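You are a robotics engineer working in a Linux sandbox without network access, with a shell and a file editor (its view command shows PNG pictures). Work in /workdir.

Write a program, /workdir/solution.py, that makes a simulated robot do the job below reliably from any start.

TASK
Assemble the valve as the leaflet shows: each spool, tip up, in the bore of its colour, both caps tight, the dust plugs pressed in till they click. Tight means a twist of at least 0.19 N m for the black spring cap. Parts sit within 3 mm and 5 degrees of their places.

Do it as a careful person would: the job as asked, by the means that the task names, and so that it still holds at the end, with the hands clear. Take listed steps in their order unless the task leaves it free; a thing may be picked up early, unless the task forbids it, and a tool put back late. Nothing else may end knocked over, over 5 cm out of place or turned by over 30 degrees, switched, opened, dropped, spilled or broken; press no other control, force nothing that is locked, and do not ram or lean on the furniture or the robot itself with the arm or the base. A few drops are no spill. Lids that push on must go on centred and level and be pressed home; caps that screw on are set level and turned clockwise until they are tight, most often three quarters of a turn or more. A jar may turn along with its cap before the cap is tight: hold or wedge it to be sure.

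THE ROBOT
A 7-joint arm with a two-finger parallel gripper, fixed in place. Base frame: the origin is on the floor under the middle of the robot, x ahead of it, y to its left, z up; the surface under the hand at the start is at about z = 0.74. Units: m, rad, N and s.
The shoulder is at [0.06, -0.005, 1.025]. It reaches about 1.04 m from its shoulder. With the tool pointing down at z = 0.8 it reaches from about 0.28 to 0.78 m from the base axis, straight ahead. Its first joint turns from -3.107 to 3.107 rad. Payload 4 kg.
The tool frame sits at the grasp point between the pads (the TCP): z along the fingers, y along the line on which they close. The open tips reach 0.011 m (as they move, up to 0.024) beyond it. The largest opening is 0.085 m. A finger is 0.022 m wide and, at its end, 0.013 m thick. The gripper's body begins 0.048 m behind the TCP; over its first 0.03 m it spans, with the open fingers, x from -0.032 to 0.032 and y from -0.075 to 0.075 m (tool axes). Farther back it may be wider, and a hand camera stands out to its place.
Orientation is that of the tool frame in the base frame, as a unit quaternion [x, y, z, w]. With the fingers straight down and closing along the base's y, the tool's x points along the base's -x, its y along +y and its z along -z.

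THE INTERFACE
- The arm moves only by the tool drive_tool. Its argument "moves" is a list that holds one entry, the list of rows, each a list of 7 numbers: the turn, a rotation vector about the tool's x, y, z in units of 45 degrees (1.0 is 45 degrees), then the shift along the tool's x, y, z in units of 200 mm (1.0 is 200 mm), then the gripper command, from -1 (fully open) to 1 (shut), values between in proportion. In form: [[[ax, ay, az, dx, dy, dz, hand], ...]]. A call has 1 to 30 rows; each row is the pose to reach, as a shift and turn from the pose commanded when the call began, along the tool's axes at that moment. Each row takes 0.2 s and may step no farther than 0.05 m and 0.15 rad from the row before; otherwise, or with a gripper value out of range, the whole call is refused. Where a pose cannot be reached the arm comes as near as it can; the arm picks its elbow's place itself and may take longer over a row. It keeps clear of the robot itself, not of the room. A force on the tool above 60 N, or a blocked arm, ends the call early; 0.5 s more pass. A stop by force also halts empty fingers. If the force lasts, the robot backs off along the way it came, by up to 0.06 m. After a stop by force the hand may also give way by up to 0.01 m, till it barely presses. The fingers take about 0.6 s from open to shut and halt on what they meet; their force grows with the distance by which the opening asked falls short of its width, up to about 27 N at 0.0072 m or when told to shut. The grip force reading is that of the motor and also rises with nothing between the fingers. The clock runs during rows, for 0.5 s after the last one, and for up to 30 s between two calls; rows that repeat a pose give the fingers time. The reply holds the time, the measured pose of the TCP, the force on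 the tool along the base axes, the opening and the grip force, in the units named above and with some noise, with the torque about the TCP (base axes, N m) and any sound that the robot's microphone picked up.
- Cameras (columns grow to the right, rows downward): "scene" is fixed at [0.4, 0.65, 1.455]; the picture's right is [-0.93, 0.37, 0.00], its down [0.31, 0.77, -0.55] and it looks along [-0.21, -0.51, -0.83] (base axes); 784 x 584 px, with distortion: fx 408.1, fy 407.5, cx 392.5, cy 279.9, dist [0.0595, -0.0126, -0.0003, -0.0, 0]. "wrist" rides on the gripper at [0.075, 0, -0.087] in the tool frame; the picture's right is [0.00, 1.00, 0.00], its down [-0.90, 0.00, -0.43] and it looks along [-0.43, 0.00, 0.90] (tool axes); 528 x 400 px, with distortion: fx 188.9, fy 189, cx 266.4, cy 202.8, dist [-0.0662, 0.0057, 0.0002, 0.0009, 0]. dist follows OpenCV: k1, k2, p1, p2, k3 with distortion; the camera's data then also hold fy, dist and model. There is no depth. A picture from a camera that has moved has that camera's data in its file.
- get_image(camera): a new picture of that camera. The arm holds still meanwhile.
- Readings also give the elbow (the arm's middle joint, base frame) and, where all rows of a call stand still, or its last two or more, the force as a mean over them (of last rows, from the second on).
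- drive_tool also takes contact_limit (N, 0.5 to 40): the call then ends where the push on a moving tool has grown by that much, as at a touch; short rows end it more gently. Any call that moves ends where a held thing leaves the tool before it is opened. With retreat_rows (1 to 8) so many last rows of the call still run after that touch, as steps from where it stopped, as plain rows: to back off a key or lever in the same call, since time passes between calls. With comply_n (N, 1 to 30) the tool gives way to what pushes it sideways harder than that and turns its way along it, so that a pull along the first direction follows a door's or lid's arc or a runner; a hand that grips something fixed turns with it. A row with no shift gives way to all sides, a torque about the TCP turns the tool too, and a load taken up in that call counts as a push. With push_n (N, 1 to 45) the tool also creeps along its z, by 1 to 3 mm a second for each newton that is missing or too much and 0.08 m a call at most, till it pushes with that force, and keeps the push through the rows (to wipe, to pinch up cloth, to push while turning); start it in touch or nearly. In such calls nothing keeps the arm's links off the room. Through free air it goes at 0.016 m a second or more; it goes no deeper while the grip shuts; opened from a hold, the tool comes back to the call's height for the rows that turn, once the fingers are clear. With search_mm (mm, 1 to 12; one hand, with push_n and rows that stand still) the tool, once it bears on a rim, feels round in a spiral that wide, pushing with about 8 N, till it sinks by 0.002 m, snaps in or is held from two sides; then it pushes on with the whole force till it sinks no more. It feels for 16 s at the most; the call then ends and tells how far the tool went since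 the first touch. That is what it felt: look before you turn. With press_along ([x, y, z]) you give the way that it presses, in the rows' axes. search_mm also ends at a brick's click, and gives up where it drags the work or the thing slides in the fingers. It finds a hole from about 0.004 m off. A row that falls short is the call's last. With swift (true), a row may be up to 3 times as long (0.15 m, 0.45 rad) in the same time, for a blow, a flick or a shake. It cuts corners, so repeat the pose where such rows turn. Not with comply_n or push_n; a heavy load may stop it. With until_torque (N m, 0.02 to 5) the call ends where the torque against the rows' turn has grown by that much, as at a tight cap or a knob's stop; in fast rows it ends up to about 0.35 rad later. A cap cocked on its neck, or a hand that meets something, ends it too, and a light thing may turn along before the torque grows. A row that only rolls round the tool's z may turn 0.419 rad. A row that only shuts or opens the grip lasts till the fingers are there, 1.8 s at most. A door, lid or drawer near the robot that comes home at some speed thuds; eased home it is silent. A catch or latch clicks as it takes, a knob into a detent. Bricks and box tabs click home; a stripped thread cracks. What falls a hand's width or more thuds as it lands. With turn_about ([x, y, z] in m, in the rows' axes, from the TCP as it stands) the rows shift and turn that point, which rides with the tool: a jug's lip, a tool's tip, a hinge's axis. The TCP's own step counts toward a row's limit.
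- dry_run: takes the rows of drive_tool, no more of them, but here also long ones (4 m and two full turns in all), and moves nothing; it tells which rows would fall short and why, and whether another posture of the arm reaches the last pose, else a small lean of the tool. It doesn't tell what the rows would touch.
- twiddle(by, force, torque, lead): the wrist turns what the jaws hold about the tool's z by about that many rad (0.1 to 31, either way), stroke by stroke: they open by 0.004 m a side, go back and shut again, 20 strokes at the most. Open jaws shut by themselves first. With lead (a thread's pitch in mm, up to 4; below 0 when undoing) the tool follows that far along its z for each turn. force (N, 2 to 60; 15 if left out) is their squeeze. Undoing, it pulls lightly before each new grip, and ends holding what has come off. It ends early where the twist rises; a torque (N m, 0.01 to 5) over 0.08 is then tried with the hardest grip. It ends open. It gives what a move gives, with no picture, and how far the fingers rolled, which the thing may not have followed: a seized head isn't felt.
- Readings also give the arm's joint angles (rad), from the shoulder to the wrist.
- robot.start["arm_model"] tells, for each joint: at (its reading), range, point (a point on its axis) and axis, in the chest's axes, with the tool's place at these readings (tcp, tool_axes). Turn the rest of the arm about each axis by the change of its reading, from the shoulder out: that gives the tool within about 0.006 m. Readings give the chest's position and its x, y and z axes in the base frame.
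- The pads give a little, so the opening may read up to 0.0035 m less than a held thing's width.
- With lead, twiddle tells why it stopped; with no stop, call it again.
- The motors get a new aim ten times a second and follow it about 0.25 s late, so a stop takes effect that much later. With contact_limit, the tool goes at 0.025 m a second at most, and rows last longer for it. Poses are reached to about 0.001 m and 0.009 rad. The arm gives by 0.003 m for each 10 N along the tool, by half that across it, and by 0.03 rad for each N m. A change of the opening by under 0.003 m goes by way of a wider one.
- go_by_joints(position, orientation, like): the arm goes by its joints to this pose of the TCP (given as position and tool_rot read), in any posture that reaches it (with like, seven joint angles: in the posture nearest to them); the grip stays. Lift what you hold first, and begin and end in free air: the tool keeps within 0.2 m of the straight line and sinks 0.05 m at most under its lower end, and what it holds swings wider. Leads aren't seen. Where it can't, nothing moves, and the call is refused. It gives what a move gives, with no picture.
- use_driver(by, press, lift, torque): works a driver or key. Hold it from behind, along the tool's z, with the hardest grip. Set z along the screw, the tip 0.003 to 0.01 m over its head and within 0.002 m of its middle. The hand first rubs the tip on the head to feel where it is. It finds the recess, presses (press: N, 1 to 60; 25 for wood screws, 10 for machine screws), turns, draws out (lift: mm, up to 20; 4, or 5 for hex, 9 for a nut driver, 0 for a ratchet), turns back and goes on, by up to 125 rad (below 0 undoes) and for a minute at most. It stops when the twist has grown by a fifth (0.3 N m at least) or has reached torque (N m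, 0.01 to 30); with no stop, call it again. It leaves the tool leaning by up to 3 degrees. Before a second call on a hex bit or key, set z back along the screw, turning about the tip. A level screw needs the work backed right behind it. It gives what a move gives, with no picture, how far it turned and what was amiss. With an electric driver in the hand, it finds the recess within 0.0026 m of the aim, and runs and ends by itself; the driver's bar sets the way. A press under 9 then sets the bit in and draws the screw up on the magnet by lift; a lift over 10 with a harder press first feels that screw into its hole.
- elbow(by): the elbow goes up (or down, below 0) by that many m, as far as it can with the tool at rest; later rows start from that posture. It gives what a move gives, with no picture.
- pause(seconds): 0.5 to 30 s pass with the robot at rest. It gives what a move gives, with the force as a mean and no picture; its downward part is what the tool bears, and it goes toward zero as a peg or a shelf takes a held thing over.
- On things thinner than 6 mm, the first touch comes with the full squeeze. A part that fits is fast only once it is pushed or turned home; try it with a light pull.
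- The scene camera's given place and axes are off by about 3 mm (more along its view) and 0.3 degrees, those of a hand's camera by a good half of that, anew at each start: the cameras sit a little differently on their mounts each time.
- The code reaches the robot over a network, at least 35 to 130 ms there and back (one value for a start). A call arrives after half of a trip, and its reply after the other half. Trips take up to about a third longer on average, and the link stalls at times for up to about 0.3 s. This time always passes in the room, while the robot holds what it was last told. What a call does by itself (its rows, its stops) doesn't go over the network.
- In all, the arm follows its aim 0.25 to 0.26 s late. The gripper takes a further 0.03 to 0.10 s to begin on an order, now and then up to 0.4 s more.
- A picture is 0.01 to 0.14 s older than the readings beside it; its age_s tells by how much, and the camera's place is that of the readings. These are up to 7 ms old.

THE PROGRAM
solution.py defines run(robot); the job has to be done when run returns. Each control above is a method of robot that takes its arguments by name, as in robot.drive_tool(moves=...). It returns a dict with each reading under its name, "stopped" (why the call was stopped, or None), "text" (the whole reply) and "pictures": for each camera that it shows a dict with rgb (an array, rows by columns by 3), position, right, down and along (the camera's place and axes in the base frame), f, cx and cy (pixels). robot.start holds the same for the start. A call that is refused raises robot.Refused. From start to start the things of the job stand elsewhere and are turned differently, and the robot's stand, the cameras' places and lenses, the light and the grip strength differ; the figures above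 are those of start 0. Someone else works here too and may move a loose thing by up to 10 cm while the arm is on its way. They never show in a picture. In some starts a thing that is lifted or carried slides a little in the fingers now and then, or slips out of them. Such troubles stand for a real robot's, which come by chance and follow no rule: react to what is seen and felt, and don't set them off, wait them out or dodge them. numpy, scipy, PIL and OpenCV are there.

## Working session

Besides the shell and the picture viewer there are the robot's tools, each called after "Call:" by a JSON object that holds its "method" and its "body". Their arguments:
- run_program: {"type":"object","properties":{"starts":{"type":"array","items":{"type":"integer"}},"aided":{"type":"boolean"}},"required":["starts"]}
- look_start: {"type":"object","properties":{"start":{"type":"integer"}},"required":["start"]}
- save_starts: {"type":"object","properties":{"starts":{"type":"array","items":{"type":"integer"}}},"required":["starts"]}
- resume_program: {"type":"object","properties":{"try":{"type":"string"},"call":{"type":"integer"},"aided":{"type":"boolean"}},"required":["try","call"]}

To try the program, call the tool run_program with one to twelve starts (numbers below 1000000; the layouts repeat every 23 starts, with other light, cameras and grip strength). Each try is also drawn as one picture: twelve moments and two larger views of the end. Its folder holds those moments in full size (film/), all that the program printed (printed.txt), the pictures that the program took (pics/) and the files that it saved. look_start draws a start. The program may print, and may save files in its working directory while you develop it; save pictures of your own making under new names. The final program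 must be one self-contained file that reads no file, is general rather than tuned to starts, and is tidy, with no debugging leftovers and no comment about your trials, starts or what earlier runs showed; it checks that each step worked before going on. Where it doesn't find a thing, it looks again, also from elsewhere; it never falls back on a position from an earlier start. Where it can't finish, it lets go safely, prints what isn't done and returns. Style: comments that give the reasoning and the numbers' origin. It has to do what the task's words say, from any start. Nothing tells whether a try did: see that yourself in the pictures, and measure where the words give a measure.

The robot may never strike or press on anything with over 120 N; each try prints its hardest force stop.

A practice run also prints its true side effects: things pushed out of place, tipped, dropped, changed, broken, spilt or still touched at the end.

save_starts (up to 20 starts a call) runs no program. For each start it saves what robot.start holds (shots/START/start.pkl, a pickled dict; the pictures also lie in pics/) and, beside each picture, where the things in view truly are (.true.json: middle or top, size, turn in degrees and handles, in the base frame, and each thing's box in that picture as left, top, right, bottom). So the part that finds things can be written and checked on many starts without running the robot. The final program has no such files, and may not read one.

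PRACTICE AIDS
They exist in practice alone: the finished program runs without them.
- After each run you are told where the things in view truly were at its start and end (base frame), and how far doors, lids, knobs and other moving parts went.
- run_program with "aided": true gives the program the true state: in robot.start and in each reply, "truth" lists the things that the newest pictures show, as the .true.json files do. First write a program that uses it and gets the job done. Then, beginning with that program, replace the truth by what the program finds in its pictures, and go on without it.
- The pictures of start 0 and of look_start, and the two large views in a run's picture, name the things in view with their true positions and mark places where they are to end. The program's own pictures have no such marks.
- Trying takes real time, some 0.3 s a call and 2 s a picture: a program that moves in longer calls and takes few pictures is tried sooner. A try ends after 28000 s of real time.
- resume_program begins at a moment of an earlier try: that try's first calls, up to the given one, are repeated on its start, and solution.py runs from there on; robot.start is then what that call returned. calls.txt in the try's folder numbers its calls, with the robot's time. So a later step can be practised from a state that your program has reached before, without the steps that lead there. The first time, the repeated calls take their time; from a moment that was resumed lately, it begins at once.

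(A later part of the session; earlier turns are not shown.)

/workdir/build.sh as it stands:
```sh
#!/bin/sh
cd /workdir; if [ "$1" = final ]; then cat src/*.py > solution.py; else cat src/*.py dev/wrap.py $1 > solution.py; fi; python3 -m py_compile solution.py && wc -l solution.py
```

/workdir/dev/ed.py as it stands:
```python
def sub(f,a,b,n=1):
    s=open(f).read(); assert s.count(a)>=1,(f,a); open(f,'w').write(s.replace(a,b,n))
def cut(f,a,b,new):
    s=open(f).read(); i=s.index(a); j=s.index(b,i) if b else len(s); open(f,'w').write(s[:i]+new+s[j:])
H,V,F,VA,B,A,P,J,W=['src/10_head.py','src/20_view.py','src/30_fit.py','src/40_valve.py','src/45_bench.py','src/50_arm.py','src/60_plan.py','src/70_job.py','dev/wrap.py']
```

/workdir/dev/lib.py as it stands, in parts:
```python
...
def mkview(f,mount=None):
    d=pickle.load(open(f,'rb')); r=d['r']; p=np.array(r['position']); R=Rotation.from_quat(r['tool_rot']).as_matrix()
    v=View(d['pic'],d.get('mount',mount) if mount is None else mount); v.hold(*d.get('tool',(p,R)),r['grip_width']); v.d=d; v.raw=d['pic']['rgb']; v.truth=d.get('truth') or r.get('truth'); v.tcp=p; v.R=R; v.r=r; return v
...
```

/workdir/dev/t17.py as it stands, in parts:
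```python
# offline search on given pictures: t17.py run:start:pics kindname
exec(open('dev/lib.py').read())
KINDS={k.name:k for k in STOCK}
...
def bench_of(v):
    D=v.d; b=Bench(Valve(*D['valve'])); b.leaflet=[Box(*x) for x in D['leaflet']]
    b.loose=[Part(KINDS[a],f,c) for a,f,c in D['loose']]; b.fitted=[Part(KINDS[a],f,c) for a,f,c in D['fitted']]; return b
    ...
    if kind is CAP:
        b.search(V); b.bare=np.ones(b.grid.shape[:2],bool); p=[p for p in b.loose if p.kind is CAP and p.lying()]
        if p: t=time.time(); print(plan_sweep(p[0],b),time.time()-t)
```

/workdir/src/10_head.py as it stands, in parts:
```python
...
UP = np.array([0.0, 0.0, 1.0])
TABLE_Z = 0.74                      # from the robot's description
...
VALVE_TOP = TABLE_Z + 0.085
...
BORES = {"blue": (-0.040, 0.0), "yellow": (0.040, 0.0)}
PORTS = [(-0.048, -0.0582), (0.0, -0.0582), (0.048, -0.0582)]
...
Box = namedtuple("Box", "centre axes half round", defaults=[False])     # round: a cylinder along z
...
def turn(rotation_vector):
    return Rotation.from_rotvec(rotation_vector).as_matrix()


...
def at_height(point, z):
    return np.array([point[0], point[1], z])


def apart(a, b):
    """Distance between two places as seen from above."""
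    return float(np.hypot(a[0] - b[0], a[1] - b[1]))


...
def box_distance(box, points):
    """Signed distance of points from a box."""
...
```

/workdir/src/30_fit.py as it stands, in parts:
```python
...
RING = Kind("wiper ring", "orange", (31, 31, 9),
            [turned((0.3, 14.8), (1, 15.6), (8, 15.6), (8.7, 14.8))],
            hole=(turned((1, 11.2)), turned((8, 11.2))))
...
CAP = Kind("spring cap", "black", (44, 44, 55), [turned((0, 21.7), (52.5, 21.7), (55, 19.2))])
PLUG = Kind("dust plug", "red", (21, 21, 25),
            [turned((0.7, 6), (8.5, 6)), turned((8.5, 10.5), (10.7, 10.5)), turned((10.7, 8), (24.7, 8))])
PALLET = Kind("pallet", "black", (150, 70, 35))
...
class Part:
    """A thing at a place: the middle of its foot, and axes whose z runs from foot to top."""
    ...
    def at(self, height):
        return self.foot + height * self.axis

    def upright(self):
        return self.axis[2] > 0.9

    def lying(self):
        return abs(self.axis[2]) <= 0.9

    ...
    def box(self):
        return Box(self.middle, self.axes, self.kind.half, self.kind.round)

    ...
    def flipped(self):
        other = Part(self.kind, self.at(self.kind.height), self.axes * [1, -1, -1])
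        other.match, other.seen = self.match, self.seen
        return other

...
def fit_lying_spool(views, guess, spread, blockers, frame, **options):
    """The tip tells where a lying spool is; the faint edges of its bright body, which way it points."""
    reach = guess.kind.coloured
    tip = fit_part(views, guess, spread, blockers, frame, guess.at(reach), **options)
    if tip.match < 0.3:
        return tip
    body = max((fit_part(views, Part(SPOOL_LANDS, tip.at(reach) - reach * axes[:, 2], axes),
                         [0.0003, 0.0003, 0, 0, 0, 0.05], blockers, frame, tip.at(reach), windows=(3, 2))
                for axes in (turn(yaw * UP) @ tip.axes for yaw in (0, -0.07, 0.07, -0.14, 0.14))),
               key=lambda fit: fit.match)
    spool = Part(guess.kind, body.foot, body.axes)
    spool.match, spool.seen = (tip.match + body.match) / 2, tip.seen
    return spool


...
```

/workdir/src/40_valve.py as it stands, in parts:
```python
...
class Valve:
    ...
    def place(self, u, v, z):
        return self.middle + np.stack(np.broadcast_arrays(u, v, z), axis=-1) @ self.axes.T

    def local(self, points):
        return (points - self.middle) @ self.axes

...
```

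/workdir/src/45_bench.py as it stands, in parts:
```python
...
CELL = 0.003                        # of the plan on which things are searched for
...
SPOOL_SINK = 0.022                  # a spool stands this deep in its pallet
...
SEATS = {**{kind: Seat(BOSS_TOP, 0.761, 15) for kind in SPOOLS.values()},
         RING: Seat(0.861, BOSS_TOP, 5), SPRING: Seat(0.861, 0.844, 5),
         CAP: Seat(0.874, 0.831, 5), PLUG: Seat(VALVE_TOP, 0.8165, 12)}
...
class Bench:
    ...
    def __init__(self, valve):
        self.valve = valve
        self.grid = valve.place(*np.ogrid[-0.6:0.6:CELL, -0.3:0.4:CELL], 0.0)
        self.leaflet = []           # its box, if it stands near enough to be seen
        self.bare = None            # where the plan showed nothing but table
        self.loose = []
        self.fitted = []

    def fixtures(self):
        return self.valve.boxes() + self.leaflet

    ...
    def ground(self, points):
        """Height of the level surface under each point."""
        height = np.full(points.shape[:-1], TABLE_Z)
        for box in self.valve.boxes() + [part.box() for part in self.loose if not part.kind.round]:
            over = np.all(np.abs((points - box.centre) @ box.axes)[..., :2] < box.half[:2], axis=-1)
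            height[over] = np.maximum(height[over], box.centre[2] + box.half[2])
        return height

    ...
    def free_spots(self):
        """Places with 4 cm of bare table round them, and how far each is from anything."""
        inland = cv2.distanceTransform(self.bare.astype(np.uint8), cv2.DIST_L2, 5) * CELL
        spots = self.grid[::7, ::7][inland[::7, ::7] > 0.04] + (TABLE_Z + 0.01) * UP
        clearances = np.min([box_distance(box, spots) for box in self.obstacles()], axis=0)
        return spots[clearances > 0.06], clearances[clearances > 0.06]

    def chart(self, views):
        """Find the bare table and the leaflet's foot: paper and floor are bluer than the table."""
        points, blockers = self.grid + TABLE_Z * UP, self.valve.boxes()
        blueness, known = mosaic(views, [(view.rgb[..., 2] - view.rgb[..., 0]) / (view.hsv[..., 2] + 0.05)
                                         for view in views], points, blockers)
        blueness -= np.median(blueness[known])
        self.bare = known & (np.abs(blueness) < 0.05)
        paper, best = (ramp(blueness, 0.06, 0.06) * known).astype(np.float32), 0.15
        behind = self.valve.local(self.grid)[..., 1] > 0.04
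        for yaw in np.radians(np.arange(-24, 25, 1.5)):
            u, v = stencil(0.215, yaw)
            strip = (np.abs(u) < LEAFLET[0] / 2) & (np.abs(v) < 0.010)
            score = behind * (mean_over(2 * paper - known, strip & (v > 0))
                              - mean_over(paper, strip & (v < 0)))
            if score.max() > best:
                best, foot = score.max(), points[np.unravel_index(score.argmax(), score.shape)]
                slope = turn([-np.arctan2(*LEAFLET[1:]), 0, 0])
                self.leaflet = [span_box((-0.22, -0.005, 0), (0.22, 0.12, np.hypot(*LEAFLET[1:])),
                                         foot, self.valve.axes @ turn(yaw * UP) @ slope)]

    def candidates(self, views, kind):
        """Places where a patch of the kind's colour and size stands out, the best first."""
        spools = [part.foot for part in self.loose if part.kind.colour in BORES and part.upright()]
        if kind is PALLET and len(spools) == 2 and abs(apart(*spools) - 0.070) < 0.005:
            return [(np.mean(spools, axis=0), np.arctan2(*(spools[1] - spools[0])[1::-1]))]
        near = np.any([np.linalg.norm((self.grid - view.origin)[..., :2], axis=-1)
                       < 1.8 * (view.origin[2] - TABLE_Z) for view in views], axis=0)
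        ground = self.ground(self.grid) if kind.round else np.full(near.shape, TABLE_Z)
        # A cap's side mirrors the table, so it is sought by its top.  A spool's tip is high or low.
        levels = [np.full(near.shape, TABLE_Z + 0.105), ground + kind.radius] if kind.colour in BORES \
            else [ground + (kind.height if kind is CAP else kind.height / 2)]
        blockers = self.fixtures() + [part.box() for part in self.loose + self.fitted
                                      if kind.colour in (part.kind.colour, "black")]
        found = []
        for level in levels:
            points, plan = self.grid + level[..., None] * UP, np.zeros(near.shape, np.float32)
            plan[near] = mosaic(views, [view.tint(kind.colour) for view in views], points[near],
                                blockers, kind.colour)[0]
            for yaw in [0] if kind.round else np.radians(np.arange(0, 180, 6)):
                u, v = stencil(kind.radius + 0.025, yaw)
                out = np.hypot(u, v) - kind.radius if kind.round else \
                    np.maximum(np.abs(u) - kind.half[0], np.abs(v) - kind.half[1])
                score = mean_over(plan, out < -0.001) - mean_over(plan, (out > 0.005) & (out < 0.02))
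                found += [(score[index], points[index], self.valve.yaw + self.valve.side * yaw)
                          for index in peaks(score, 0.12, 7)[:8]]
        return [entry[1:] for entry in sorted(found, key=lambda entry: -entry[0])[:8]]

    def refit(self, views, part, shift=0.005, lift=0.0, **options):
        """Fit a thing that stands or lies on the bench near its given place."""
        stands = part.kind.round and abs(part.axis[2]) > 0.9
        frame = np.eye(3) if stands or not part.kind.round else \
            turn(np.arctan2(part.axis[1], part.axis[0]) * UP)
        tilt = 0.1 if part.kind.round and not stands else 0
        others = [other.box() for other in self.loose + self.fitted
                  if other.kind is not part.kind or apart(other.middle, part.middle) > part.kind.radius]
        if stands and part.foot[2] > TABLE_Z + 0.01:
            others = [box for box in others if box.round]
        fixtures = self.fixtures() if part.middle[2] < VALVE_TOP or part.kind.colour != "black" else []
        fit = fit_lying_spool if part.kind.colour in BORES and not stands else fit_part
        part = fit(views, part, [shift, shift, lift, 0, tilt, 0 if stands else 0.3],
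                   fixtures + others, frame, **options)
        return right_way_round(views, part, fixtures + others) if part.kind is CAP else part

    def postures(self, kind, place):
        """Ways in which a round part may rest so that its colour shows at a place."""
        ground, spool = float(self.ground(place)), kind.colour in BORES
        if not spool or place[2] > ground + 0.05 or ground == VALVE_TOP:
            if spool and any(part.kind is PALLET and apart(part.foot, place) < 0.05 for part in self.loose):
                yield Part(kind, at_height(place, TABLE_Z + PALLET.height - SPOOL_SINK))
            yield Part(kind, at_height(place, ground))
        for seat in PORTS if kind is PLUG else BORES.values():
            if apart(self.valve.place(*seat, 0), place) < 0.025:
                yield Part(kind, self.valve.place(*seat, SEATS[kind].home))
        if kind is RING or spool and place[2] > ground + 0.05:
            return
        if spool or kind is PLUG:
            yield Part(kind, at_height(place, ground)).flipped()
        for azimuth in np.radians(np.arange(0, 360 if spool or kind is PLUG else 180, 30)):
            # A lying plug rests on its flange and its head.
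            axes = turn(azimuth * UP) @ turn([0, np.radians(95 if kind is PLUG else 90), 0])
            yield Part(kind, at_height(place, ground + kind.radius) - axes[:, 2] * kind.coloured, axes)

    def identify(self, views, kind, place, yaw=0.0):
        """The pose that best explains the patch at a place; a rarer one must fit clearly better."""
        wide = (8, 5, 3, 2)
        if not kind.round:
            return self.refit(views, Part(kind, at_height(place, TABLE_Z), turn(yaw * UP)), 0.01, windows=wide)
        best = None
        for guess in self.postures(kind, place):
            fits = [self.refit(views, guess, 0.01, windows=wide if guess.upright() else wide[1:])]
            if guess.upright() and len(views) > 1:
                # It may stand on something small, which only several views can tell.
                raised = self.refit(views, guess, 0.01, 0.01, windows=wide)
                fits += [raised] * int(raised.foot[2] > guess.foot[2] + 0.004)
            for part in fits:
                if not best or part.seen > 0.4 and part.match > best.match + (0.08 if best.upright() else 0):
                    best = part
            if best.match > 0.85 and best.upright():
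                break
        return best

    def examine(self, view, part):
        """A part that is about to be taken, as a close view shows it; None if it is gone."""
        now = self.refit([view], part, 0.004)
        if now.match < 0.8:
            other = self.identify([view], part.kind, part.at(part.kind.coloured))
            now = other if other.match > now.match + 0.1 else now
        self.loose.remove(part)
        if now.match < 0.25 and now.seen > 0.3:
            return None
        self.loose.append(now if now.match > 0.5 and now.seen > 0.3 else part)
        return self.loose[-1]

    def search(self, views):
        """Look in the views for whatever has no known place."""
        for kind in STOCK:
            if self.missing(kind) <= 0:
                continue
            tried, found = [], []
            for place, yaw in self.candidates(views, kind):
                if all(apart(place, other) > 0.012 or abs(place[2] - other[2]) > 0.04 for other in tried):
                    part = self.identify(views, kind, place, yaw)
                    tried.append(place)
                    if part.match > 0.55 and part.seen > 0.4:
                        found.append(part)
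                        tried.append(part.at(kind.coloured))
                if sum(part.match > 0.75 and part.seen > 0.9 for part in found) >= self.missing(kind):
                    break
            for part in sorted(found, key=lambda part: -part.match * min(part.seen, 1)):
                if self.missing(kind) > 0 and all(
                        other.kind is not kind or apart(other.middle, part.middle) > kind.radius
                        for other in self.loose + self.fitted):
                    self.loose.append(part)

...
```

```bash
cd /workdir && python3 - <<'E'
exec(open('dev/ed.py').read())
cut(B,'''        ground, spool = float(self.ground(place))''','    def identify','''        ground, spool = float(self.ground(place)), kind.colour in BORES
        high = place[2] > TABLE_Z + 0.1
        seats = [self.valve.place(*seat, SEATS[kind].home) for seat in (PORTS if kind is PLUG else BORES.values())]
        if spool and high and any(part.kind is PALLET and apart(part.foot, place) < 0.05 for part in self.loose):
            yield Part(kind, at_height(place, TABLE_Z + PALLET.height - SPOOL_SINK))
        if not spool or high and ground < VALVE_TOP:
            yield Part(kind, at_height(place, ground))
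        yield from (Part(kind, seat) for seat in seats if apart(seat, place) < 0.025)
        # Next to a bore, a spool's colour is the painted ring's.
        if kind is RING or spool and (high or min(apart(seat, place) for seat in seats) < 0.04):
            return
        if kind is PLUG:
            yield Part(kind, at_height(place, ground)).flipped()
        for azimuth in np.radians(np.arange(0, 360 if spool or kind is PLUG else 180, 30)):
            # A lying plug rests on its flange and its head.
            axes = turn(azimuth * UP) @ turn([0, np.radians(95 if kind is PLUG else 90), 0])
            yield Part(kind, at_height(place, ground + kind.radius) - axes[:, 2] * kind.coloured, axes)

    def sticks_in_something(self, part):
        """Whether a lying part's axis runs into the valve, the leaflet or a holder, as none can."""
        spine = part.at(np.linspace(0, part.kind.height, 9)[:, None])
        solids = self.fixtures() + [other.box() for other in self.loose if not other.kind.round]
        return part.lying() and min(box_distance(box, spine).min() for box in solids) < -0.004

''')
cut(B,'''        best = None
        for guess in self.postures''','    def examine','''        best = Part(kind, place)
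        for guess in self.postures(kind, place):
            fits = [self.refit(views, guess, 0.01, windows=wide if guess.upright() else wide[1:])]
            if guess.upright() and len(views) > 1:
                # It may stand on something small, which only several views can tell.
                raised = self.refit(views, guess, 0.01, 0.01, windows=wide)
                fits += [raised] * int(raised.foot[2] > guess.foot[2] + 0.004)
            for part in fits:
                if part.seen > 0.4 and part.match > best.match + (0.08 if best.upright() else 0) \\
                        and not self.sticks_in_something(part):
                    best = part
            if best.match > 0.85 and best.upright():
                break
        return best

''')
sub(B,'''        # A cap's side mirrors the table, so it is sought by its top.  A spool's tip is high or low.
        levels = [np.full(near.shape, TABLE_Z + 0.105), ground + kind.radius] if kind.colour in BORES \\
            else [ground + (kind.height if kind is CAP else kind.height / 2)]
''','''        # Tall parts are sought by their tops, standing or lying: a cap's side mirrors the table.
        levels = [ground + kind.height / 2]
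        if kind is CAP or kind.colour in BORES:
            levels = [ground + CAP.height if kind is CAP else np.full(near.shape, TABLE_Z + 0.105),
                      ground + kind.radius]
''')
sub(B,'''< 1.8 * (view.origin[2] - TABLE_Z) for view in views], axis=0)
''','''< 1.8 * (view.origin[2] - TABLE_Z) for view in views], axis=0) & ~self.floor
''')
sub(B,'''abs(place[2] - other[2]) > 0.04''','''abs(place[2] - other[2]) > 0.02''')
sub(B,'''        self.bare = None            # where the plan showed nothing but table
''','''        self.inland = None          # how far the plan shows nothing but table round each place
        self.floor = None           # where it shows what lies beyond the table
''')
sub(B,'''        inland = cv2.distanceTransform(self.bare.astype(np.uint8), cv2.DIST_L2, 5) * CELL
        spots = self.grid[::7, ::7][inland[::7, ::7] > 0.04]''','''        spots = self.grid[::7, ::7][self.inland[::7, ::7] > 0.04]''')
sub(B,'''        self.bare = known & (np.abs(blueness) < 0.05)
''','''        bare = known & (np.abs(blueness) < 0.05)
        self.inland = cv2.distanceTransform(bare.astype(np.uint8), cv2.DIST_L2, 5) * CELL
        table = cv2.fillConvexPoly(np.zeros(bare.shape, np.uint8),
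                                   cv2.convexHull(cv2.findNonZero((self.inland > 0.02).astype(np.uint8))), 1)
        self.floor = known & (cv2.distanceTransform(1 - table, cv2.DIST_L2, 5) * CELL > 0.05)
''')
sub('dev/t17.py',"b.leaflet=[Box(*x) for x in D['leaflet']]","b.chart([mkview(f'{v.dir}/{i:03d}.pkl',D['mount']) for i in range(7)])")
sub('dev/t17.py',"b.bare=np.ones(b.grid.shape[:2],bool); ","")
sub('dev/lib.py',"v.d=d;","v.d=d; v.dir=f.rsplit('/',1)[0];")
E
python3 dev/t17.py 13:0:13:yellow 13:0:14:yellow 13:0:14,17:yellow 13:0:14,20:yellow 15:0:40,41,42:cap 15:0:42:cap; cat > /tmp/t.py <<'E'
exec(open('dev/t17.py').read().split("if __name__")[0])
ims=[]
for s in (0,1,2,3,4,5,7,9,10,11):
    v=mkview(f'runs/015_start{s}/007.pkl'); b=bench_of(v); im=np.zeros(b.floor.shape+(3,),np.uint8); im[b.inland>0]=(90,90,90); im[b.inland>.04]=(200,200,200); im[b.floor]=(0,0,200)
    for p in b.loose: c=((b.valve.local(p.middle)[:2]+[.6,.3])/CELL).astype(int); cv2.circle(im,(int(c[1]),int(c[0])),3,(0,255,0),-1)
    ims.append(np.rot90(im))
cv2.imwrite('/tmp/a.png',np.vstack([np.hstack((ims+ims[:2])[i:i+4]) for i in (0,4,8)]))
E
python3 /tmp/t.py
```

```text
13:0:13:yellow truth [([0.408, 0.602, 0.751], 90, 111.0)]
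  cand [451.78 616.68 751.  ] yellow spool mid[410.64 599.47 754.3 ] tilt94 az24 m0.81 s1.00 1.8s
  cand [473.02 561.54 845.  ] yellow spool mid[465.8  563.76 790.  ] tilt0 az123 m0.23 s1.00 1.8s
  cand [494.3  391.84 845.  ] yellow spool mid[494.3  391.84 895.  ] tilt0 az0 m0.00 s0.00 1.8s
  cand [462.5  360.01 836.  ] yellow spool mid[471.33 372.46 811.  ] tilt0 az-139 m0.24 s1.00 1.9s
13:0:14:yellow truth [([0.405, 0.61, 0.751], 90, 111.0)]
  cand [447.53 625.17 751.  ] yellow spool mid[404.05 611.6  748.8 ] tilt87 az18 m0.80 s0.88 1.6s
  cand [477.26 553.05 845.  ] yellow spool mid[467.18 556.3  790.  ] tilt0 az144 m0.24 s1.00 1.6s
  cand [470.98 355.77 836.  ] yellow spool mid[475.09 375.66 811.  ] tilt0 az-144 m0.17 s1.00 1.6s
  cand [466.74 364.25 845.  ] yellow spool mid[475.09 375.66 811.  ] tilt0 az-144 m0.17 s1.00 1.7s
13:0:14,17:yellow truth [([0.405, 0.61, 0.751], 90, 111.0)]
  cand [447.53 625.17 751.  ] yellow spool mid[405.83 609.75 751.1 ] tilt90 az21 m0.67 s2.00 2.3s
  cand [456.13 370.61 836.  ] yellow spool mid[475.83 375.33 811.  ] tilt0 az-26 m0.12 s2.00 2.4s
  cand [492.18 393.96 845.  ] yellow spool mid[492.18 393.96 895.  ] tilt0 az0 m0.00 s0.00 2.4s
  cand [496.43 381.24 836.  ] yellow spool mid[475.83 375.33 811.  ] tilt0 az-26 m0.12 s2.00 2.5s
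13:0:14,20:yellow truth [([0.405, 0.61, 0.751], 90, 111.0)]
  cand [447.53 625.17 751.  ] yellow spool mid[406.06 609.31 752.82] tilt92 az22 m0.63 s1.23 1.9s
  cand [477.26 553.05 845.  ] yellow spool mid[467.18 556.3  790.  ] tilt0 az144 m0.24 s1.00 1.9s
  cand [430.67 379.09 836.  ] yellow spool mid[394.73 349.64 835.8 ] tilt90 az50 m0.24 s1.10 2.3s
  cand [422.18 387.57 845.  ] yellow spool mid[422.18 387.57 895.  ] tilt0 az0 m0.00 s0.00 2.3s
15:0:40,41,42:cap truth [([0.472, 0.485, 0.762], 90, -145.0), ([0.416, 0.431, 0.852], 0, 167.0)]
  cand [ 606.98 -136.28  762.  ] spring cap mid[ 616.   -157.35  762.  ] tilt80 az101 m0.58 s0.93 0.7s
  cand [ 590.   -106.59  795.  ] spring cap mid[ 591.66 -110.64  787.84] tilt0 az-156 m0.30 s0.70 1.2s
  cand [278.05 196.64 795.  ] spring cap mid[275.61 194.67 762.  ] tilt85 az134 m0.34 s1.42 1.8s
  cand [254.71 215.73 762.  ] spring cap mid[264.07 195.74 767.5 ] tilt0 az-87 m0.16 s1.25 2.3s
(array([0.51, 0.46, 0.77]), np.float64(3.9269908169872414), 0.25, array([0.45, 0.52, 0.77])) 3.1995139122009277
15:0:42:cap truth [([0.472, 0.485, 0.762], 90, -145.0), ([0.416, 0.431, 0.852], 0, 167.0)]
  cand [142.24 336.6  762.  ] spring cap mid[147.12 327.31 762.  ] tilt85 az132 m0.45 s1.00 0.2s
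  cand [165.58 309.03 762.  ] spring cap mid[155.75 317.15 762.  ] tilt86 az-42 m0.37 s0.89 0.4s
  cand [165.58 304.79 795.  ] spring cap mid[160.84 312.98 762.  ] tilt87 az-42 m0.35 s0.84 0.5s
  cand [447.64 506.42 795.  ] spring cap mid[452.99 491.46 762.  ] tilt88 az-165 m0.24 s1.00 0.6s
(array([0.51, 0.46, 0.77]), np.float64(3.9269908169872414), 0.25, array([0.45, 0.52, 0.77])) 3.6965818405151367
```

View /tmp/a.png

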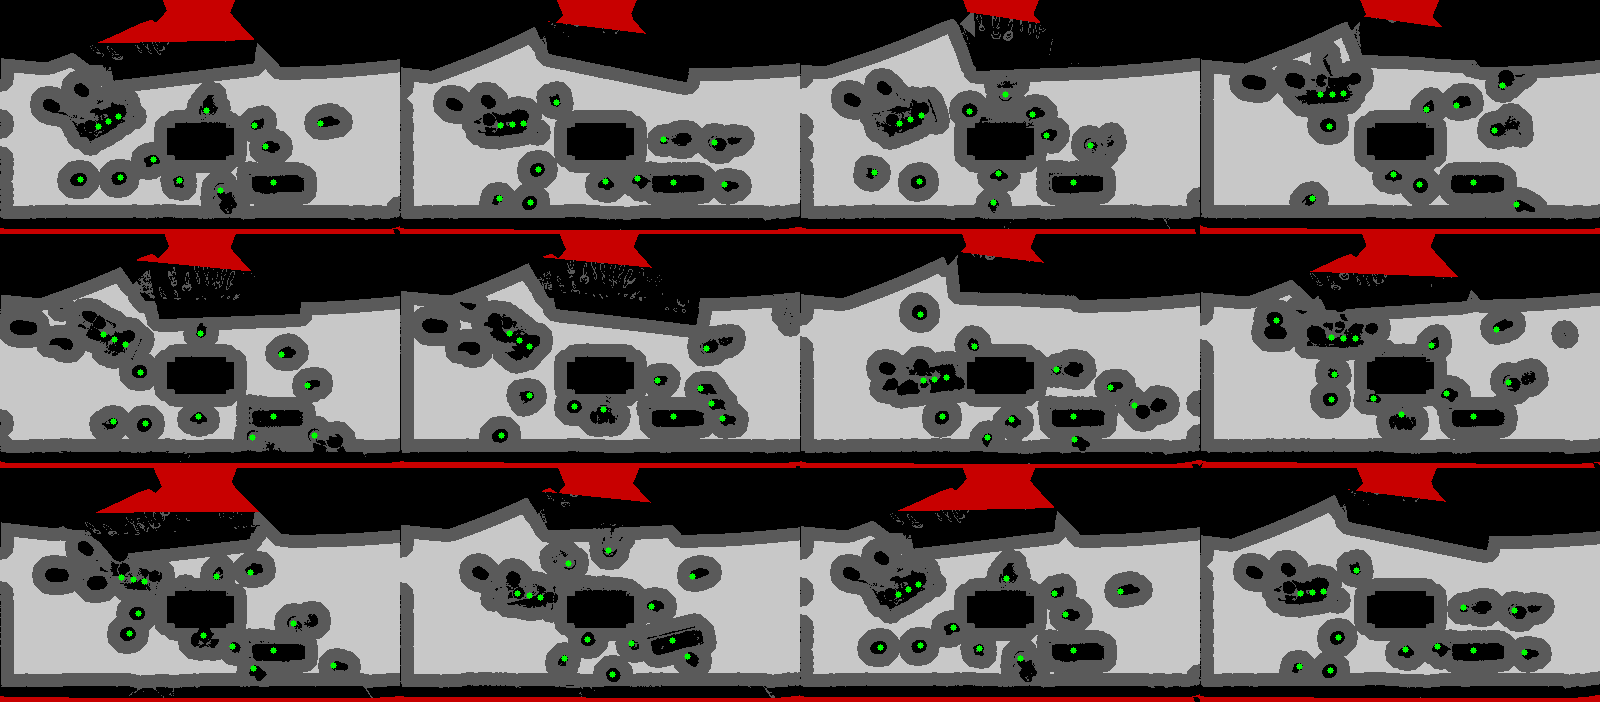

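```bash
cd /workdir && python3 - <<'E'
exec(open('dev/ed.py').read())
sub(B,'''        self.floor = known & (cv2.distanceTransform(1 - table, cv2.DIST_L2, 5) * CELL > 0.05)''','''        self.table = cv2.distanceTransform(1 - table, cv2.DIST_L2, 5) * CELL < 0.02''')
sub(B,'''        self.floor = None           # where it shows what lies beyond the table''','''        self.table = None           # the part of the plan that the table covers''')
sub(B,'& ~self.floor','& self.table')
sub(B,'''        tilt = 0.1 if part.kind.round and not stands else 0
''','''        tilt = 0.25 if lift and not stands else 0
''')
sub(B,'''        """Fit a thing that stands or lies on the bench near its given place."""''','''        """Fit a thing near its given place.  With `lift` it may also rest higher or, lying, aslant."""''')
sub(B,'''            if guess.upright() and len(views) > 1:
                # It may stand on something small, which only several views can tell.
                raised = self.refit(views, guess, 0.01, 0.01, windows=wide)
                fits += [raised] * int(raised.foot[2] > guess.foot[2] + 0.004)
''','''            if len(views) > 1 and (guess.upright() or fits[0].match > 0.3):
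                # It may rest on something small, which only several views can tell.
                raised = self.refit(views, guess if guess.upright() else fits[0], 0.01, 0.01, windows=wide)
                raised.match -= 0.05
                fits += [raised] * int(raised.middle[2] > guess.middle[2] + 0.004)
''')
sub(F,'''[0.0003, 0.0003, 0, 0, 0, 0.05], blockers''','''[0.0003, 0.0003, 0, 0, spread[4], 0.05], blockers''')
E
python3 dev/t17.py 13:0:13:yellow 13:0:14,17:yellow 15:0:40,41,42:cap 15:0:42:cap; ./build.sh dev/x2.py
```

```text
13:0:13:yellow truth [([0.408, 0.602, 0.751], 90, 111.0)]
  cand [451.78 616.68 751.  ] yellow spool mid[409.56 601.33 751.  ] tilt90 az22 m0.74 s1.00 1.0s
  cand [473.02 561.54 845.  ] yellow spool mid[465.8  563.76 790.  ] tilt0 az123 m0.23 s1.00 1.0s
  cand [494.3  391.84 845.  ] yellow spool mid[494.3  391.84 895.  ] tilt0 az0 m0.00 s0.00 1.0s
  cand [462.5  360.01 836.  ] yellow spool mid[471.33 372.46 811.  ] tilt0 az-139 m0.24 s1.00 1.0s
13:0:14,17:yellow truth [([0.405, 0.61, 0.751], 90, 111.0)]
  cand [447.53 625.17 751.  ] yellow spool mid[405.92 609.88 751.  ] tilt90 az21 m0.72 s1.86 3.2s
  cand [456.13 370.61 836.  ] yellow spool mid[475.83 375.33 811.  ] tilt0 az-26 m0.12 s2.00 3.3s
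  cand [492.18 393.96 845.  ] yellow spool mid[492.18 393.96 895.  ] tilt0 az0 m0.00 s0.00 3.3s
  cand [496.43 381.24 836.  ] yellow spool mid[475.83 375.33 811.  ] tilt0 az-26 m0.12 s2.00 3.4s
15:0:40,41,42:cap truth [([0.472, 0.485, 0.762], 90, -145.0), ([0.416, 0.431, 0.852], 0, 167.0)]
  cand [780.91 -81.06 795.  ] spring cap mid[780.91 -81.06 822.5 ] tilt0 az0 m0.00 s0.00 0.3s
  cand [ 721.53 -140.48  795.  ] spring cap mid[ 726.24 -180.69  767.5 ] tilt0 az-161 m0.16 s1.00 0.4s
  cand [462.49 500.06 762.  ] spring cap mid[472.75 485.42 762.  ] tilt90 az125 m0.74 s2.33 1.0s
  cand [592.11 -87.5  795.  ] spring cap mid[585.95 -97.47 793.7 ] tilt0 az-155 m0.23 s0.73 1.2s
(array([0.51, 0.46, 0.77]), np.float64(3.9269908169872414), 0.25, array([0.45, 0.52, 0.77])) 2.95749831199646
15:0:42:cap truth [([0.472, 0.485, 0.762], 90, -145.0), ([0.416, 0.431, 0.852], 0, 167.0)]
  cand [174.05 338.73 795.  ] spring cap mid[146.69 329.77 762.  ] tilt90 az-28 m0.26 s1.00 0.2s
  cand [157.08 359.94 795.  ] spring cap mid[150.66 348.93 767.5 ] tilt0 az158 m0.23 s1.00 0.3s
  cand [447.64 506.42 795.  ] spring cap mid[451.39 493.76 762.  ] tilt90 az-172 m0.21 s1.00 0.4s
  cand [466.74 500.06 762.  ] spring cap mid[472.7  485.41 762.  ] tilt90 az125 m0.76 s1.00 0.5s
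(array([0.51, 0.46, 0.77]), np.float64(3.9269908169872414), 0.25, array([0.45, 0.52, 0.77])) 3.811424493789673
1616 solution.py
```

Call:
{"method": "run_program", "body": {"starts": [6,8,12,13,14,15,16,17,18,19,20,22], "aided": true}}

```text
start 6: the program ran to its end; ended at 744 s after 348 calls; force stops 0; side effects: none; picture: runs/016_start6/film.png
truly, at the start (base frame, m): blue-tipped spool middle [0.513, 0.415, 0.803], turned -108.0 degrees; orange wiper ring middle [0.374, 0.513, 0.744], turned -66.0 degrees; green spring middle [0.297, 0.46, 0.755], turned 109.0 degrees; yellow-tipped spool middle [0.535, 0.482, 0.803], turned -108.0 degrees; orange wiper ring middle [0.334, 0.387, 0.744], turned -41.0 degrees; green spring middle [0.296, 0.196, 0.755], turned 90.0 degrees; black spring cap middle [0.383, 0.131, 0.767], turned -36.0 degrees; black spring cap middle [0.333, -0.175, 0.767], turned -120.0 degrees; red dust plug middle [0.477, -0.037, 0.752], turned 18.0 degrees; red dust plug middle [0.354, 0.242, 0.752], turned -18.0 degrees; red dust plug middle [0.57, 0.119, 0.752], turned -60.0 degrees; dust plug rack middle [0.355, -0.05, 0.749], turned -90.0 degrees
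truly, at the end (base frame, m): black spring cap middle [0.499, 0.21, 0.853], turned -21.0 degrees; black spring cap middle [0.499, 0.13, 0.853], turned -64.0 degrees; red dust plug middle [0.441, 0.122, 0.829], turned 41.0 degrees; red dust plug middle [0.441, 0.17, 0.829], turned -60.0 degrees; red dust plug middle [0.441, 0.218, 0.829], turned -29.0 degrees; dust plug rack middle [0.355, -0.05, 0.749], turned -90.0 degrees; leaflet middle [0.776, 0.147, 0.873], turned -87.0 degrees; graded spool pallet middle [0.524, 0.449, 0.757], turned -108.0 degrees

start 8: the program ran to its end; ended at 903 s after 472 calls; force stops 0; side effects: none; picture: runs/016_start8/film.png
truly, at the start (base frame, m): blue-tipped spool middle [0.375, 0.633, 0.803], turned -68.0 degrees; orange wiper ring middle [0.273, 0.527, 0.744], turned 133.0 degrees; green spring middle [0.244, 0.328, 0.755], turned -32.0 degrees; yellow-tipped spool middle [0.349, 0.698, 0.803], turned -68.0 degrees; orange wiper ring middle [0.306, 0.364, 0.744], turned -141.0 degrees; green spring middle [0.137, 0.497, 0.755], turned -91.0 degrees; black spring cap middle [0.31, 0.251, 0.767], turned -64.0 degrees; black spring cap middle [0.703, 0.212, 0.767], turned -119.0 degrees; red dust plug middle [0.545, 0.341, 0.752], turned 115.0 degrees; red dust plug middle [0.688, 0.36, 0.752], turned -79.0 degrees; red dust plug middle [0.528, 0.21, 0.752], turned -95.0 degrees; dust plug rack middle [0.463, 0.18, 0.749], turned -45.0 degrees
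truly, at the end (base frame, m): yellow-tipped spool middle [0.438, 0.409, 0.811], turned -89.0 degrees; orange wiper ring middle [0.438, 0.409, 0.839], turned -146.0 degrees; green spring middle [0.438, 0.409, 0.859], turned -123.0 degrees; black spring cap middle [0.598, 0.372, 0.767], turned 24.0 degrees; black spring cap middle [0.381, 0.466, 0.853], turned -78.0 degrees; red dust plug middle [0.334, 0.431, 0.829], turned 137.0 degrees; red dust plug middle [0.402, 0.363, 0.829], turned -62.0 degrees; red dust plug middle [0.368, 0.397, 0.829], turned -68.0 degrees; dust plug rack middle [0.463, 0.18, 0.749], turned -45.0 degrees; graded spool pallet middle [0.362, 0.666, 0.757], turned -68.0 degrees; leaflet middle [0.648, 0.649, 0.873], turned -45.0 degrees
FAILED the spring cap couldn't be fitted

start 12: the program ran to its end; ended at 1578 s after 765 calls; force stops 0; side effects: vv spool1 on the floor; vv cap1 was dropped, not set down; vv spool1 was dropped, not set down; vv cap0 was dropped, not set down; picture: runs/016_start12/film.png
truly, at the start (base frame, m): blue-tipped spool middle [0.164, 0.676, 0.803], turned -56.0 degrees; orange wiper ring middle [-0.065, 0.586, 0.744], turned -167.0 degrees; green spring middle [0.257, 0.347, 0.755], turned -39.0 degrees; yellow-tipped spool middle [0.125, 0.734, 0.803], turned -56.0 degrees; orange wiper ring middle [0.211, 0.603, 0.744], turned -25.0 degrees; green spring middle [0.296, 0.594, 0.755], turned 74.0 degrees; black spring cap middle [0.331, 0.53, 0.767], turned -103.0 degrees; black spring cap middle [0.434, 0.28, 0.767], turned 140.0 degrees; red dust plug middle [0.606, 0.274, 0.752], turned 15.0 degrees; red dust plug middle [0.511, 0.172, 0.752], turned -5.0 degrees;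 red dust plug middle [0.458, 0.408, 0.752], turned 37.0 degrees
truly, at the end (base frame, m): orange wiper ring middle [0.331, 0.445, 0.839], turned 150.0 degrees; green spring middle [0.331, 0.445, 0.859], turned -39.0 degrees; black spring cap middle [0.275, 0.501, 0.853], turned -73.0 degrees; black spring cap middle [0.458, 0.429, 0.762], turned -42.0 degrees; red dust plug middle [0.262, 0.432, 0.829], turned -38.0 degrees; red dust plug middle [0.228, 0.466, 0.829], turned 43.0 degrees; red dust plug middle [0.296, 0.398, 0.829], turned 50.0 degrees; dust plug rack middle [0.357, 0.216, 0.749], turned -45.0 degrees; leaflet middle [0.51, 0.642, 0.873], turned -49.0 degrees; graded spool pallet middle [0.141, 0.71, 0.757], turned -58.0 degrees
FAILED the yellow spool couldn't be fitted
FAILED the spring cap couldn't be fitted

start 13: the program ran to its end; ended at 3279 s after 1237 calls; force stops 0; side effects: none; picture: runs/016_start13/film.png
truly, at the start (base frame, m): blue-tipped spool middle [0.237, 0.554, 0.803], turned -43.0 degrees; orange wiper ring middle [0.292, 0.397, 0.744], turned 175.0 degrees; green spring middle [0.505, 0.238, 0.755], turned -9.0 degrees; yellow-tipped spool middle [0.185, 0.601, 0.803], turned -43.0 degrees; orange wiper ring middle [0.379, 0.715, 0.744], turned 81.0 degrees; green spring middle [0.135, 0.442, 0.755], turned -153.0 degrees; black spring cap middle [0.623, 0.315, 0.767], turned 90.0 degrees; black spring cap middle [0.316, 0.32, 0.767], turned 128.0 degrees; red dust plug middle [0.608, 0.21, 0.752], turned 95.0 degrees; red dust plug middle [0.587, 0.154, 0.752], turned 23.0 degrees; red dust plug middle [0.445, 0.094, 0.752], turned -83.0 degrees
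truly, at the end (base frame, m): blue-tipped spool middle [0.068, 0.5, 0.751], turned 36.0 degrees; orange wiper ring middle [0.025, 0.51, 0.744], turned 111.0 degrees; black spring cap middle [0.473, 0.374, 0.853], turned -128.0 degrees; black spring cap middle [0.416, 0.431, 0.853], turned 128.0 degrees; red dust plug middle [0.084, 0.526, 0.75], turned 166.0 degrees; red dust plug middle [0.37, 0.395, 0.829], turned 60.0 degrees; red dust plug middle [0.404, 0.361, 0.829], turned 130.0 degrees; graded spool pallet middle [0.211, 0.577, 0.757], turned -43.0 degrees
FAILED the blue spool couldn't be fitted
FAILED the wiper ring couldn't be fitted
FAILED the dust plug couldn't be fitted

start 14: the program ran to its end; ended at 1141 s after 554 calls; force stops 0; side effects: none; picture: runs/016_start14/film.png
truly, at the start (base frame, m): blue-tipped spool middle [0.195, 0.542, 0.803], turned -9.0 degrees; orange wiper ring middle [0.262, 0.782, 0.744], turned 128.0 degrees; green spring middle [0.3, 0.638, 0.755], turned 162.0 degrees; yellow-tipped spool middle [0.126, 0.553, 0.803], turned -9.0 degrees; orange wiper ring middle [0.32, 0.347, 0.744], turned -144.0 degrees; green spring middle [0.536, 0.357, 0.755], turned 52.0 degrees; black spring cap middle [0.543, 0.209, 0.767], turned 121.0 degrees; black spring cap middle [0.397, 0.148, 0.767], turned -116.0 degrees; red dust plug middle [0.289, 0.267, 0.752], turned -116.0 degrees; red dust plug middle [0.491, 0.431, 0.752], turned 1.0 degrees; red dust plug middle [0.253, 0.31, 0.752], turned 26.0 degrees; dust plug rack middle [0.463, 0.18, 0.749], turned -45.0 degrees
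truly, at the end (base frame, m): orange wiper ring middle [0.437, 0.41, 0.839], turned 47.0 degrees; yellow-tipped spool middle [0.437, 0.409, 0.811], turned -45.0 degrees; green spring middle [0.438, 0.41, 0.859], turned 153.0 degrees; black spring cap middle [0.381, 0.466, 0.853], turned 161.0 degrees; black spring cap middle [0.56, 0.012, 0.761], turned -178.0 degrees; red dust plug middle [0.368, 0.397, 0.829], turned -136.0 degrees; red dust plug middle [0.334, 0.431, 0.829], turned 21.0 degrees; red dust plug middle [0.402, 0.363, 0.829], turned -23.0 degrees; dust plug rack middle [0.463, 0.181, 0.749], turned -45.0 degrees; leaflet middle [0.566, 0.565, 0.873], turned -45.0 degrees; graded spool pallet middle [0.16, 0.547, 0.757], turned -9.0 degrees
FAILED the spring cap couldn't be fitted

start 15: the program ran to its end; ended at 2155 s after 921 calls; force stops 0; side effects: none; picture: runs/016_start15/film.png
truly, at the start (base frame, m): blue-tipped spool middle [0.261, 0.725, 0.803], turned -15.0 degrees; orange wiper ring middle [0.126, 0.648, 0.744], turned 153.0 degrees; green spring middle [0.101, 0.45, 0.755], turned 127.0 degrees; yellow-tipped spool middle [0.193, 0.743, 0.803], turned -15.0 degrees; orange wiper ring middle [0.188, 0.509, 0.744], turned -46.0 degrees; green spring middle [0.234, 0.385, 0.755], turned -108.0 degrees; black spring cap middle [0.559, 0.369, 0.767], turned -124.0 degrees; black spring cap middle [0.467, 0.501, 0.767], turned -98.0 degrees; red dust plug middle [0.611, 0.252, 0.752], turned -93.0 degrees; red dust plug middle [0.646, 0.336, 0.752], turned -178.0 degrees; red dust plug middle [0.501, 0.19, 0.752], turned 91.0 degrees; dust plug rack middle [0.392, 0.251, 0.749], turned -45.0 degrees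; graded spool pallet middle [0.227, 0.734, 0.757], turned -15.0 degrees
truly, at the end (base frame, m): yellow-tipped spool middle [0.181, 0.74, 0.806], turned -27.0 degrees; black spring cap middle [0.31, 0.537, 0.853], turned -97.0 degrees; black spring cap middle [0.367, 0.48, 0.853], turned -97.0 degrees; red dust plug middle [0.298, 0.467, 0.829], turned 126.0 degrees; red dust plug middle [0.264, 0.501, 0.829], turned -141.0 degrees; red dust plug middle [0.332, 0.434, 0.829], turned 7.0 degrees; dust plug rack middle [0.392, 0.251, 0.749], turned -45.0 degrees; leaflet middle [0.584, 0.654, 0.873], turned -43.0 degrees; graded spool pallet middle [0.227, 0.734, 0.757], turned -15.0 degrees
FAILED the yellow spool couldn't be fitted

start 16: the program ran to its end; ended at 1814 s after 764 calls; force stops 0; side effects: none; picture: runs/016_start16/film.png
truly, at the start (base frame, m): blue-tipped spool middle [0.207, 0.607, 0.803], turned -76.0 degrees; orange wiper ring middle [0.088, 0.752, 0.744], turned -36.0 degrees; green spring middle [0.522, 0.493, 0.755], turned -66.0 degrees; yellow-tipped spool middle [0.19, 0.675, 0.803], turned -76.0 degrees; orange wiper ring middle [0.042, 0.682, 0.744], turned -140.0 degrees; green spring middle [0.284, 0.484, 0.755], turned 154.0 degrees; black spring cap middle [0.311, 0.413, 0.767], turned -152.0 degrees; black spring cap middle [0.557, 0.443, 0.767], turned -125.0 degrees; red dust plug middle [0.458, 0.444, 0.752], turned -123.0 degrees; red dust plug middle [0.511, 0.352, 0.752], turned 153.0 degrees; red dust plug middle [0.551, 0.372, 0.752], turned -38.0 degrees; dust plug rack middle [0.463, 0.322, 0.749], turned -45.0 degrees
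truly, at the end (base frame, m): black spring cap middle [0.438, 0.551, 0.853], turned -82.0 degrees; black spring cap middle [0.381, 0.607, 0.853], turned -101.0 degrees; red dust plug middle [0.455, 0.692, 0.75], turned -114.0 degrees; red dust plug middle [0.334, 0.572, 0.829], turned 179.0 degrees; red dust plug middle [0.584, 0.361, 0.75], turned 86.0 degrees; graded spool pallet middle [0.198, 0.641, 0.757], turned -76.0 degrees
FAILED the dust plug couldn't be fitted
FAILED the dust plug couldn't be fitted

start 17: the program ran to its end; ended at 1407 s after 566 calls; force stops 0; side effects: vv cap0 on the floor; picture: runs/016_start17/film.png
truly, at the start (base frame, m): blue-tipped spool middle [0.339, 0.663, 0.803], turned -69.0 degrees; orange wiper ring middle [0.214, 0.433, 0.744], turned -83.0 degrees; green spring middle [0.56, 0.55, 0.755], turned 49.0 degrees; yellow-tipped spool middle [0.314, 0.729, 0.803], turned -69.0 degrees; orange wiper ring middle [0.543, 0.37, 0.744], turned 159.0 degrees; green spring middle [0.299, 0.386, 0.755], turned 40.0 degrees; black spring cap middle [0.388, 0.265, 0.767], turned 132.0 degrees; black spring cap middle [0.65, 0.267, 0.767], turned 23.0 degrees; red dust plug middle [0.628, 0.108, 0.752], turned -145.0 degrees; red dust plug middle [0.591, 0.34, 0.752], turned -54.0 degrees; red dust plug middle [0.628, 0.168, 0.752], turned -17.0 degrees; dust plug rack middle [0.498, 0.216, 0.749], turned -45.0 degrees
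truly, at the end (base frame, m): orange wiper ring middle [0.473, 0.445, 0.839], turned -106.0 degrees; yellow-tipped spool middle [0.473, 0.445, 0.811], turned -92.0 degrees; green spring middle [0.472, 0.445, 0.859], turned 29.0 degrees; black spring cap middle [0.407, -0.003, 0.022], turned -119.0 degrees; black spring cap middle [0.416, 0.501, 0.852], turned 53.0 degrees; red dust plug middle [0.438, 0.398, 0.829], turned -109.0 degrees; red dust plug middle [0.37, 0.466, 0.829], turned -31.0 degrees; red dust plug middle [0.404, 0.432, 0.829], turned 18.0 degrees; dust plug rack middle [0.498, 0.216, 0.749], turned -45.0 degrees; leaflet middle [0.698, 0.625, 0.873], turned -43.0 degrees; graded spool pallet middle [0.327, 0.696, 0.757], turned -69.0 degrees
FAILED the spring cap couldn't be fitted

start 18: the program ran to its end; ended at 1797 s after 779 calls; force stops 0; side effects: none; picture: runs/016_start18/film.png
truly, at the start (base frame, m): blue-tipped spool middle [0.631, 0.304, 0.803], turned -106.0 degrees; orange wiper ring middle [0.754, 0.349, 0.744], turned 53.0 degrees; green spring middle [0.464, 0.373, 0.755], turned 71.0 degrees; yellow-tipped spool middle [0.65, 0.371, 0.803], turned -106.0 degrees; orange wiper ring middle [0.505, 0.075, 0.744], turned 35.0 degrees; green spring middle [0.475, 0.45, 0.755], turned 42.0 degrees; black spring cap middle [0.716, 0.135, 0.767], turned -3.0 degrees; black spring cap middle [0.58, -0.061, 0.767], turned -104.0 degrees; red dust plug middle [0.614, -0.115, 0.752], turned 94.0 degrees; red dust plug middle [0.431, 0.052, 0.752], turned -57.0 degrees; red dust plug middle [0.491, 0.079, 0.761], turned 81.0 degrees; dust plug rack middle [0.505, -0.1, 0.749], turned -90.0 degrees
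truly, at the end (base frame, m): green spring middle [0.649, 0.08, 0.859], turned -77.0 degrees; yellow-tipped spool middle [0.649, 0.08, 0.811], turned -118.0 degrees; orange wiper ring middle [0.649, 0.08, 0.839], turned 33.0 degrees; black spring cap middle [0.649, 0.16, 0.852], turned 1.0 degrees; black spring cap middle [0.197, 0.023, 0.067], turned -98.0 degrees; red dust plug middle [0.48, -0.34, 0.752], turned 137.0 degrees; red dust plug middle [0.591, 0.168, 0.829], turned -48.0 degrees; red dust plug middle [0.591, 0.12, 0.829], turned 15.0 degrees; dust plug rack middle [0.505, -0.1, 0.749], turned -90.0 degrees
FAILED the spring cap couldn't be fitted
FAILED the dust plug couldn't be fitted

start 19: the program ran to its end; ended at 878 s after 425 calls; force stops 0; side effects: vv cap0 is still touched; picture: runs/016_start19/film.png
truly, at the start (base frame, m): blue-tipped spool middle [0.692, -0.298, 0.803], turned -146.0 degrees; orange wiper ring middle [0.364, -0.231, 0.744], turned -3.0 degrees; green spring middle [0.577, -0.176, 0.755], turned -21.0 degrees; yellow-tipped spool middle [0.75, -0.259, 0.803], turned -146.0 degrees; orange wiper ring middle [0.712, -0.049, 0.744], turned 77.0 degrees; green spring middle [0.531, -0.403, 0.755], turned -149.0 degrees; black spring cap middle [0.431, -0.483, 0.767], turned 66.0 degrees; black spring cap middle [0.11, -0.484, 0.767], turned 159.0 degrees; red dust plug middle [0.481, -0.208, 0.752], turned -58.0 degrees; red dust plug middle [0.358, -0.443, 0.752], turned 176.0 degrees; red dust plug middle [0.369, -0.349, 0.752], turned -168.0 degrees
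truly, at the end (base frame, m): yellow-tipped spool middle [0.48, -0.367, 0.811], turned -169.0 degrees; orange wiper ring middle [0.48, -0.367, 0.839], turned 54.0 degrees; green spring middle [0.675, -0.194, 0.755], turned -136.0 degrees; black spring cap middle [0.544, -0.085, 0.933], turned 162.0 degrees; black spring cap middle [0.537, -0.31, 0.853], turned -146.0 degrees; red dust plug middle [0.481, -0.208, 0.752], turned -58.0 degrees; red dust plug middle [0.358, -0.443, 0.752], turned 176.0 degrees; red dust plug middle [0.369, -0.349, 0.752], turned -168.0 degrees; graded spool pallet middle [0.722, -0.279, 0.757], turned -146.0 degrees
FAILED the spring couldn't be fitted
FAILED the spring cap couldn't be fitted
FAILED the dust plug couldn't be fitted
FAILED the dust plug couldn't be fitted
FAILED the dust plug couldn't be fitted

start 20: the program ran to its end; ended at 1169 s after 532 calls; force stops 0; side effects: none; picture: runs/016_start20/film.png
truly, at the start (base frame, m): blue-tipped spool middle [0.356, 0.674, 0.803], turned -21.0 degrees; orange wiper ring middle [0.202, 0.771, 0.744], turned 160.0 degrees; green spring middle [0.295, 0.459, 0.755], turned -23.0 degrees; yellow-tipped spool middle [0.291, 0.7, 0.803], turned -21.0 degrees; orange wiper ring middle [0.162, 0.677, 0.744], turned 83.0 degrees; green spring middle [0.506, 0.436, 0.755], turned -76.0 degrees; black spring cap middle [0.509, 0.342, 0.767], turned -64.0 degrees; black spring cap middle [0.595, 0.272, 0.767], turned 108.0 degrees; red dust plug middle [0.153, 0.455, 0.752], turned 162.0 degrees; red dust plug middle [0.444, 0.424, 0.752], turned 129.0 degrees; red dust plug middle [0.235, 0.445, 0.752], turned 26.0 degrees; dust plug rack middle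 [0.428, 0.286, 0.749], turned -45.0 degrees
truly, at the end (base frame, m): black spring cap middle [0.346, 0.572, 0.853], turned -33.0 degrees; black spring cap middle [0.402, 0.515, 0.853], turned 74.0 degrees; red dust plug middle [0.367, 0.469, 0.829], turned 140.0 degrees; red dust plug middle [0.299, 0.537, 0.829], turned -152.0 degrees; red dust plug middle [0.333, 0.503, 0.829], turned 19.0 degrees; dust plug rack middle [0.428, 0.286, 0.749], turned -45.0 degrees; graded spool pallet middle [0.323, 0.687, 0.757], turned -21.0 degrees; leaflet middle [0.54, 0.774, 0.873], turned -55.0 degrees

start 22: the program ran to its end; ended at 1700 s after 690 calls; force stops 0; side effects: vv cap1 on the floor; picture: runs/016_start22/film.png
truly, at the start (base frame, m): blue-tipped spool middle [0.607, 0.49, 0.803], turned -55.0 degrees; orange wiper ring middle [0.715, 0.283, 0.744], turned -19.0 degrees; green spring middle [0.428, 0.067, 0.755], turned -42.0 degrees; yellow-tipped spool middle [0.567, 0.547, 0.803], turned -55.0 degrees; green spring middle [0.442, -0.055, 0.755], turned -56.0 degrees; black spring cap middle [0.494, -0.191, 0.767], turned -5.0 degrees; black spring cap middle [0.457, 0.155, 0.767], turned -139.0 degrees; red dust plug middle [0.548, 0.114, 0.752], turned 113.0 degrees; red dust plug middle [0.599, 0.041, 0.752], turned 76.0 degrees; red dust plug middle [0.712, 0.105, 0.752], turned -34.0 degrees; dust plug rack middle [0.505, 0.0, 0.749], turned -90.0 degrees
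truly, at the end (base frame, m): orange wiper ring middle [0.649, 0.18, 0.839], turned -9.0 degrees; yellow-tipped spool middle [0.649, 0.18, 0.811], turned -43.0 degrees; green spring middle [0.649, 0.179, 0.859], turned -31.0 degrees; black spring cap middle [0.649, 0.26, 0.853], turned 42.0 degrees; red dust plug middle [0.591, 0.22, 0.829], turned 72.0 degrees; red dust plug middle [0.591, 0.172, 0.829], turned 90.0 degrees; red dust plug middle [0.591, 0.268, 0.829], turned -9.0 degrees; dust plug rack middle [0.505, 0.0, 0.749], turned -90.0 degrees; leaflet middle [0.899, 0.101, 0.873], turned -75.0 degrees; graded spool pallet middle [0.587, 0.519, 0.757], turned -55.0 degrees
FAILED the spring cap couldn't be fitted
```

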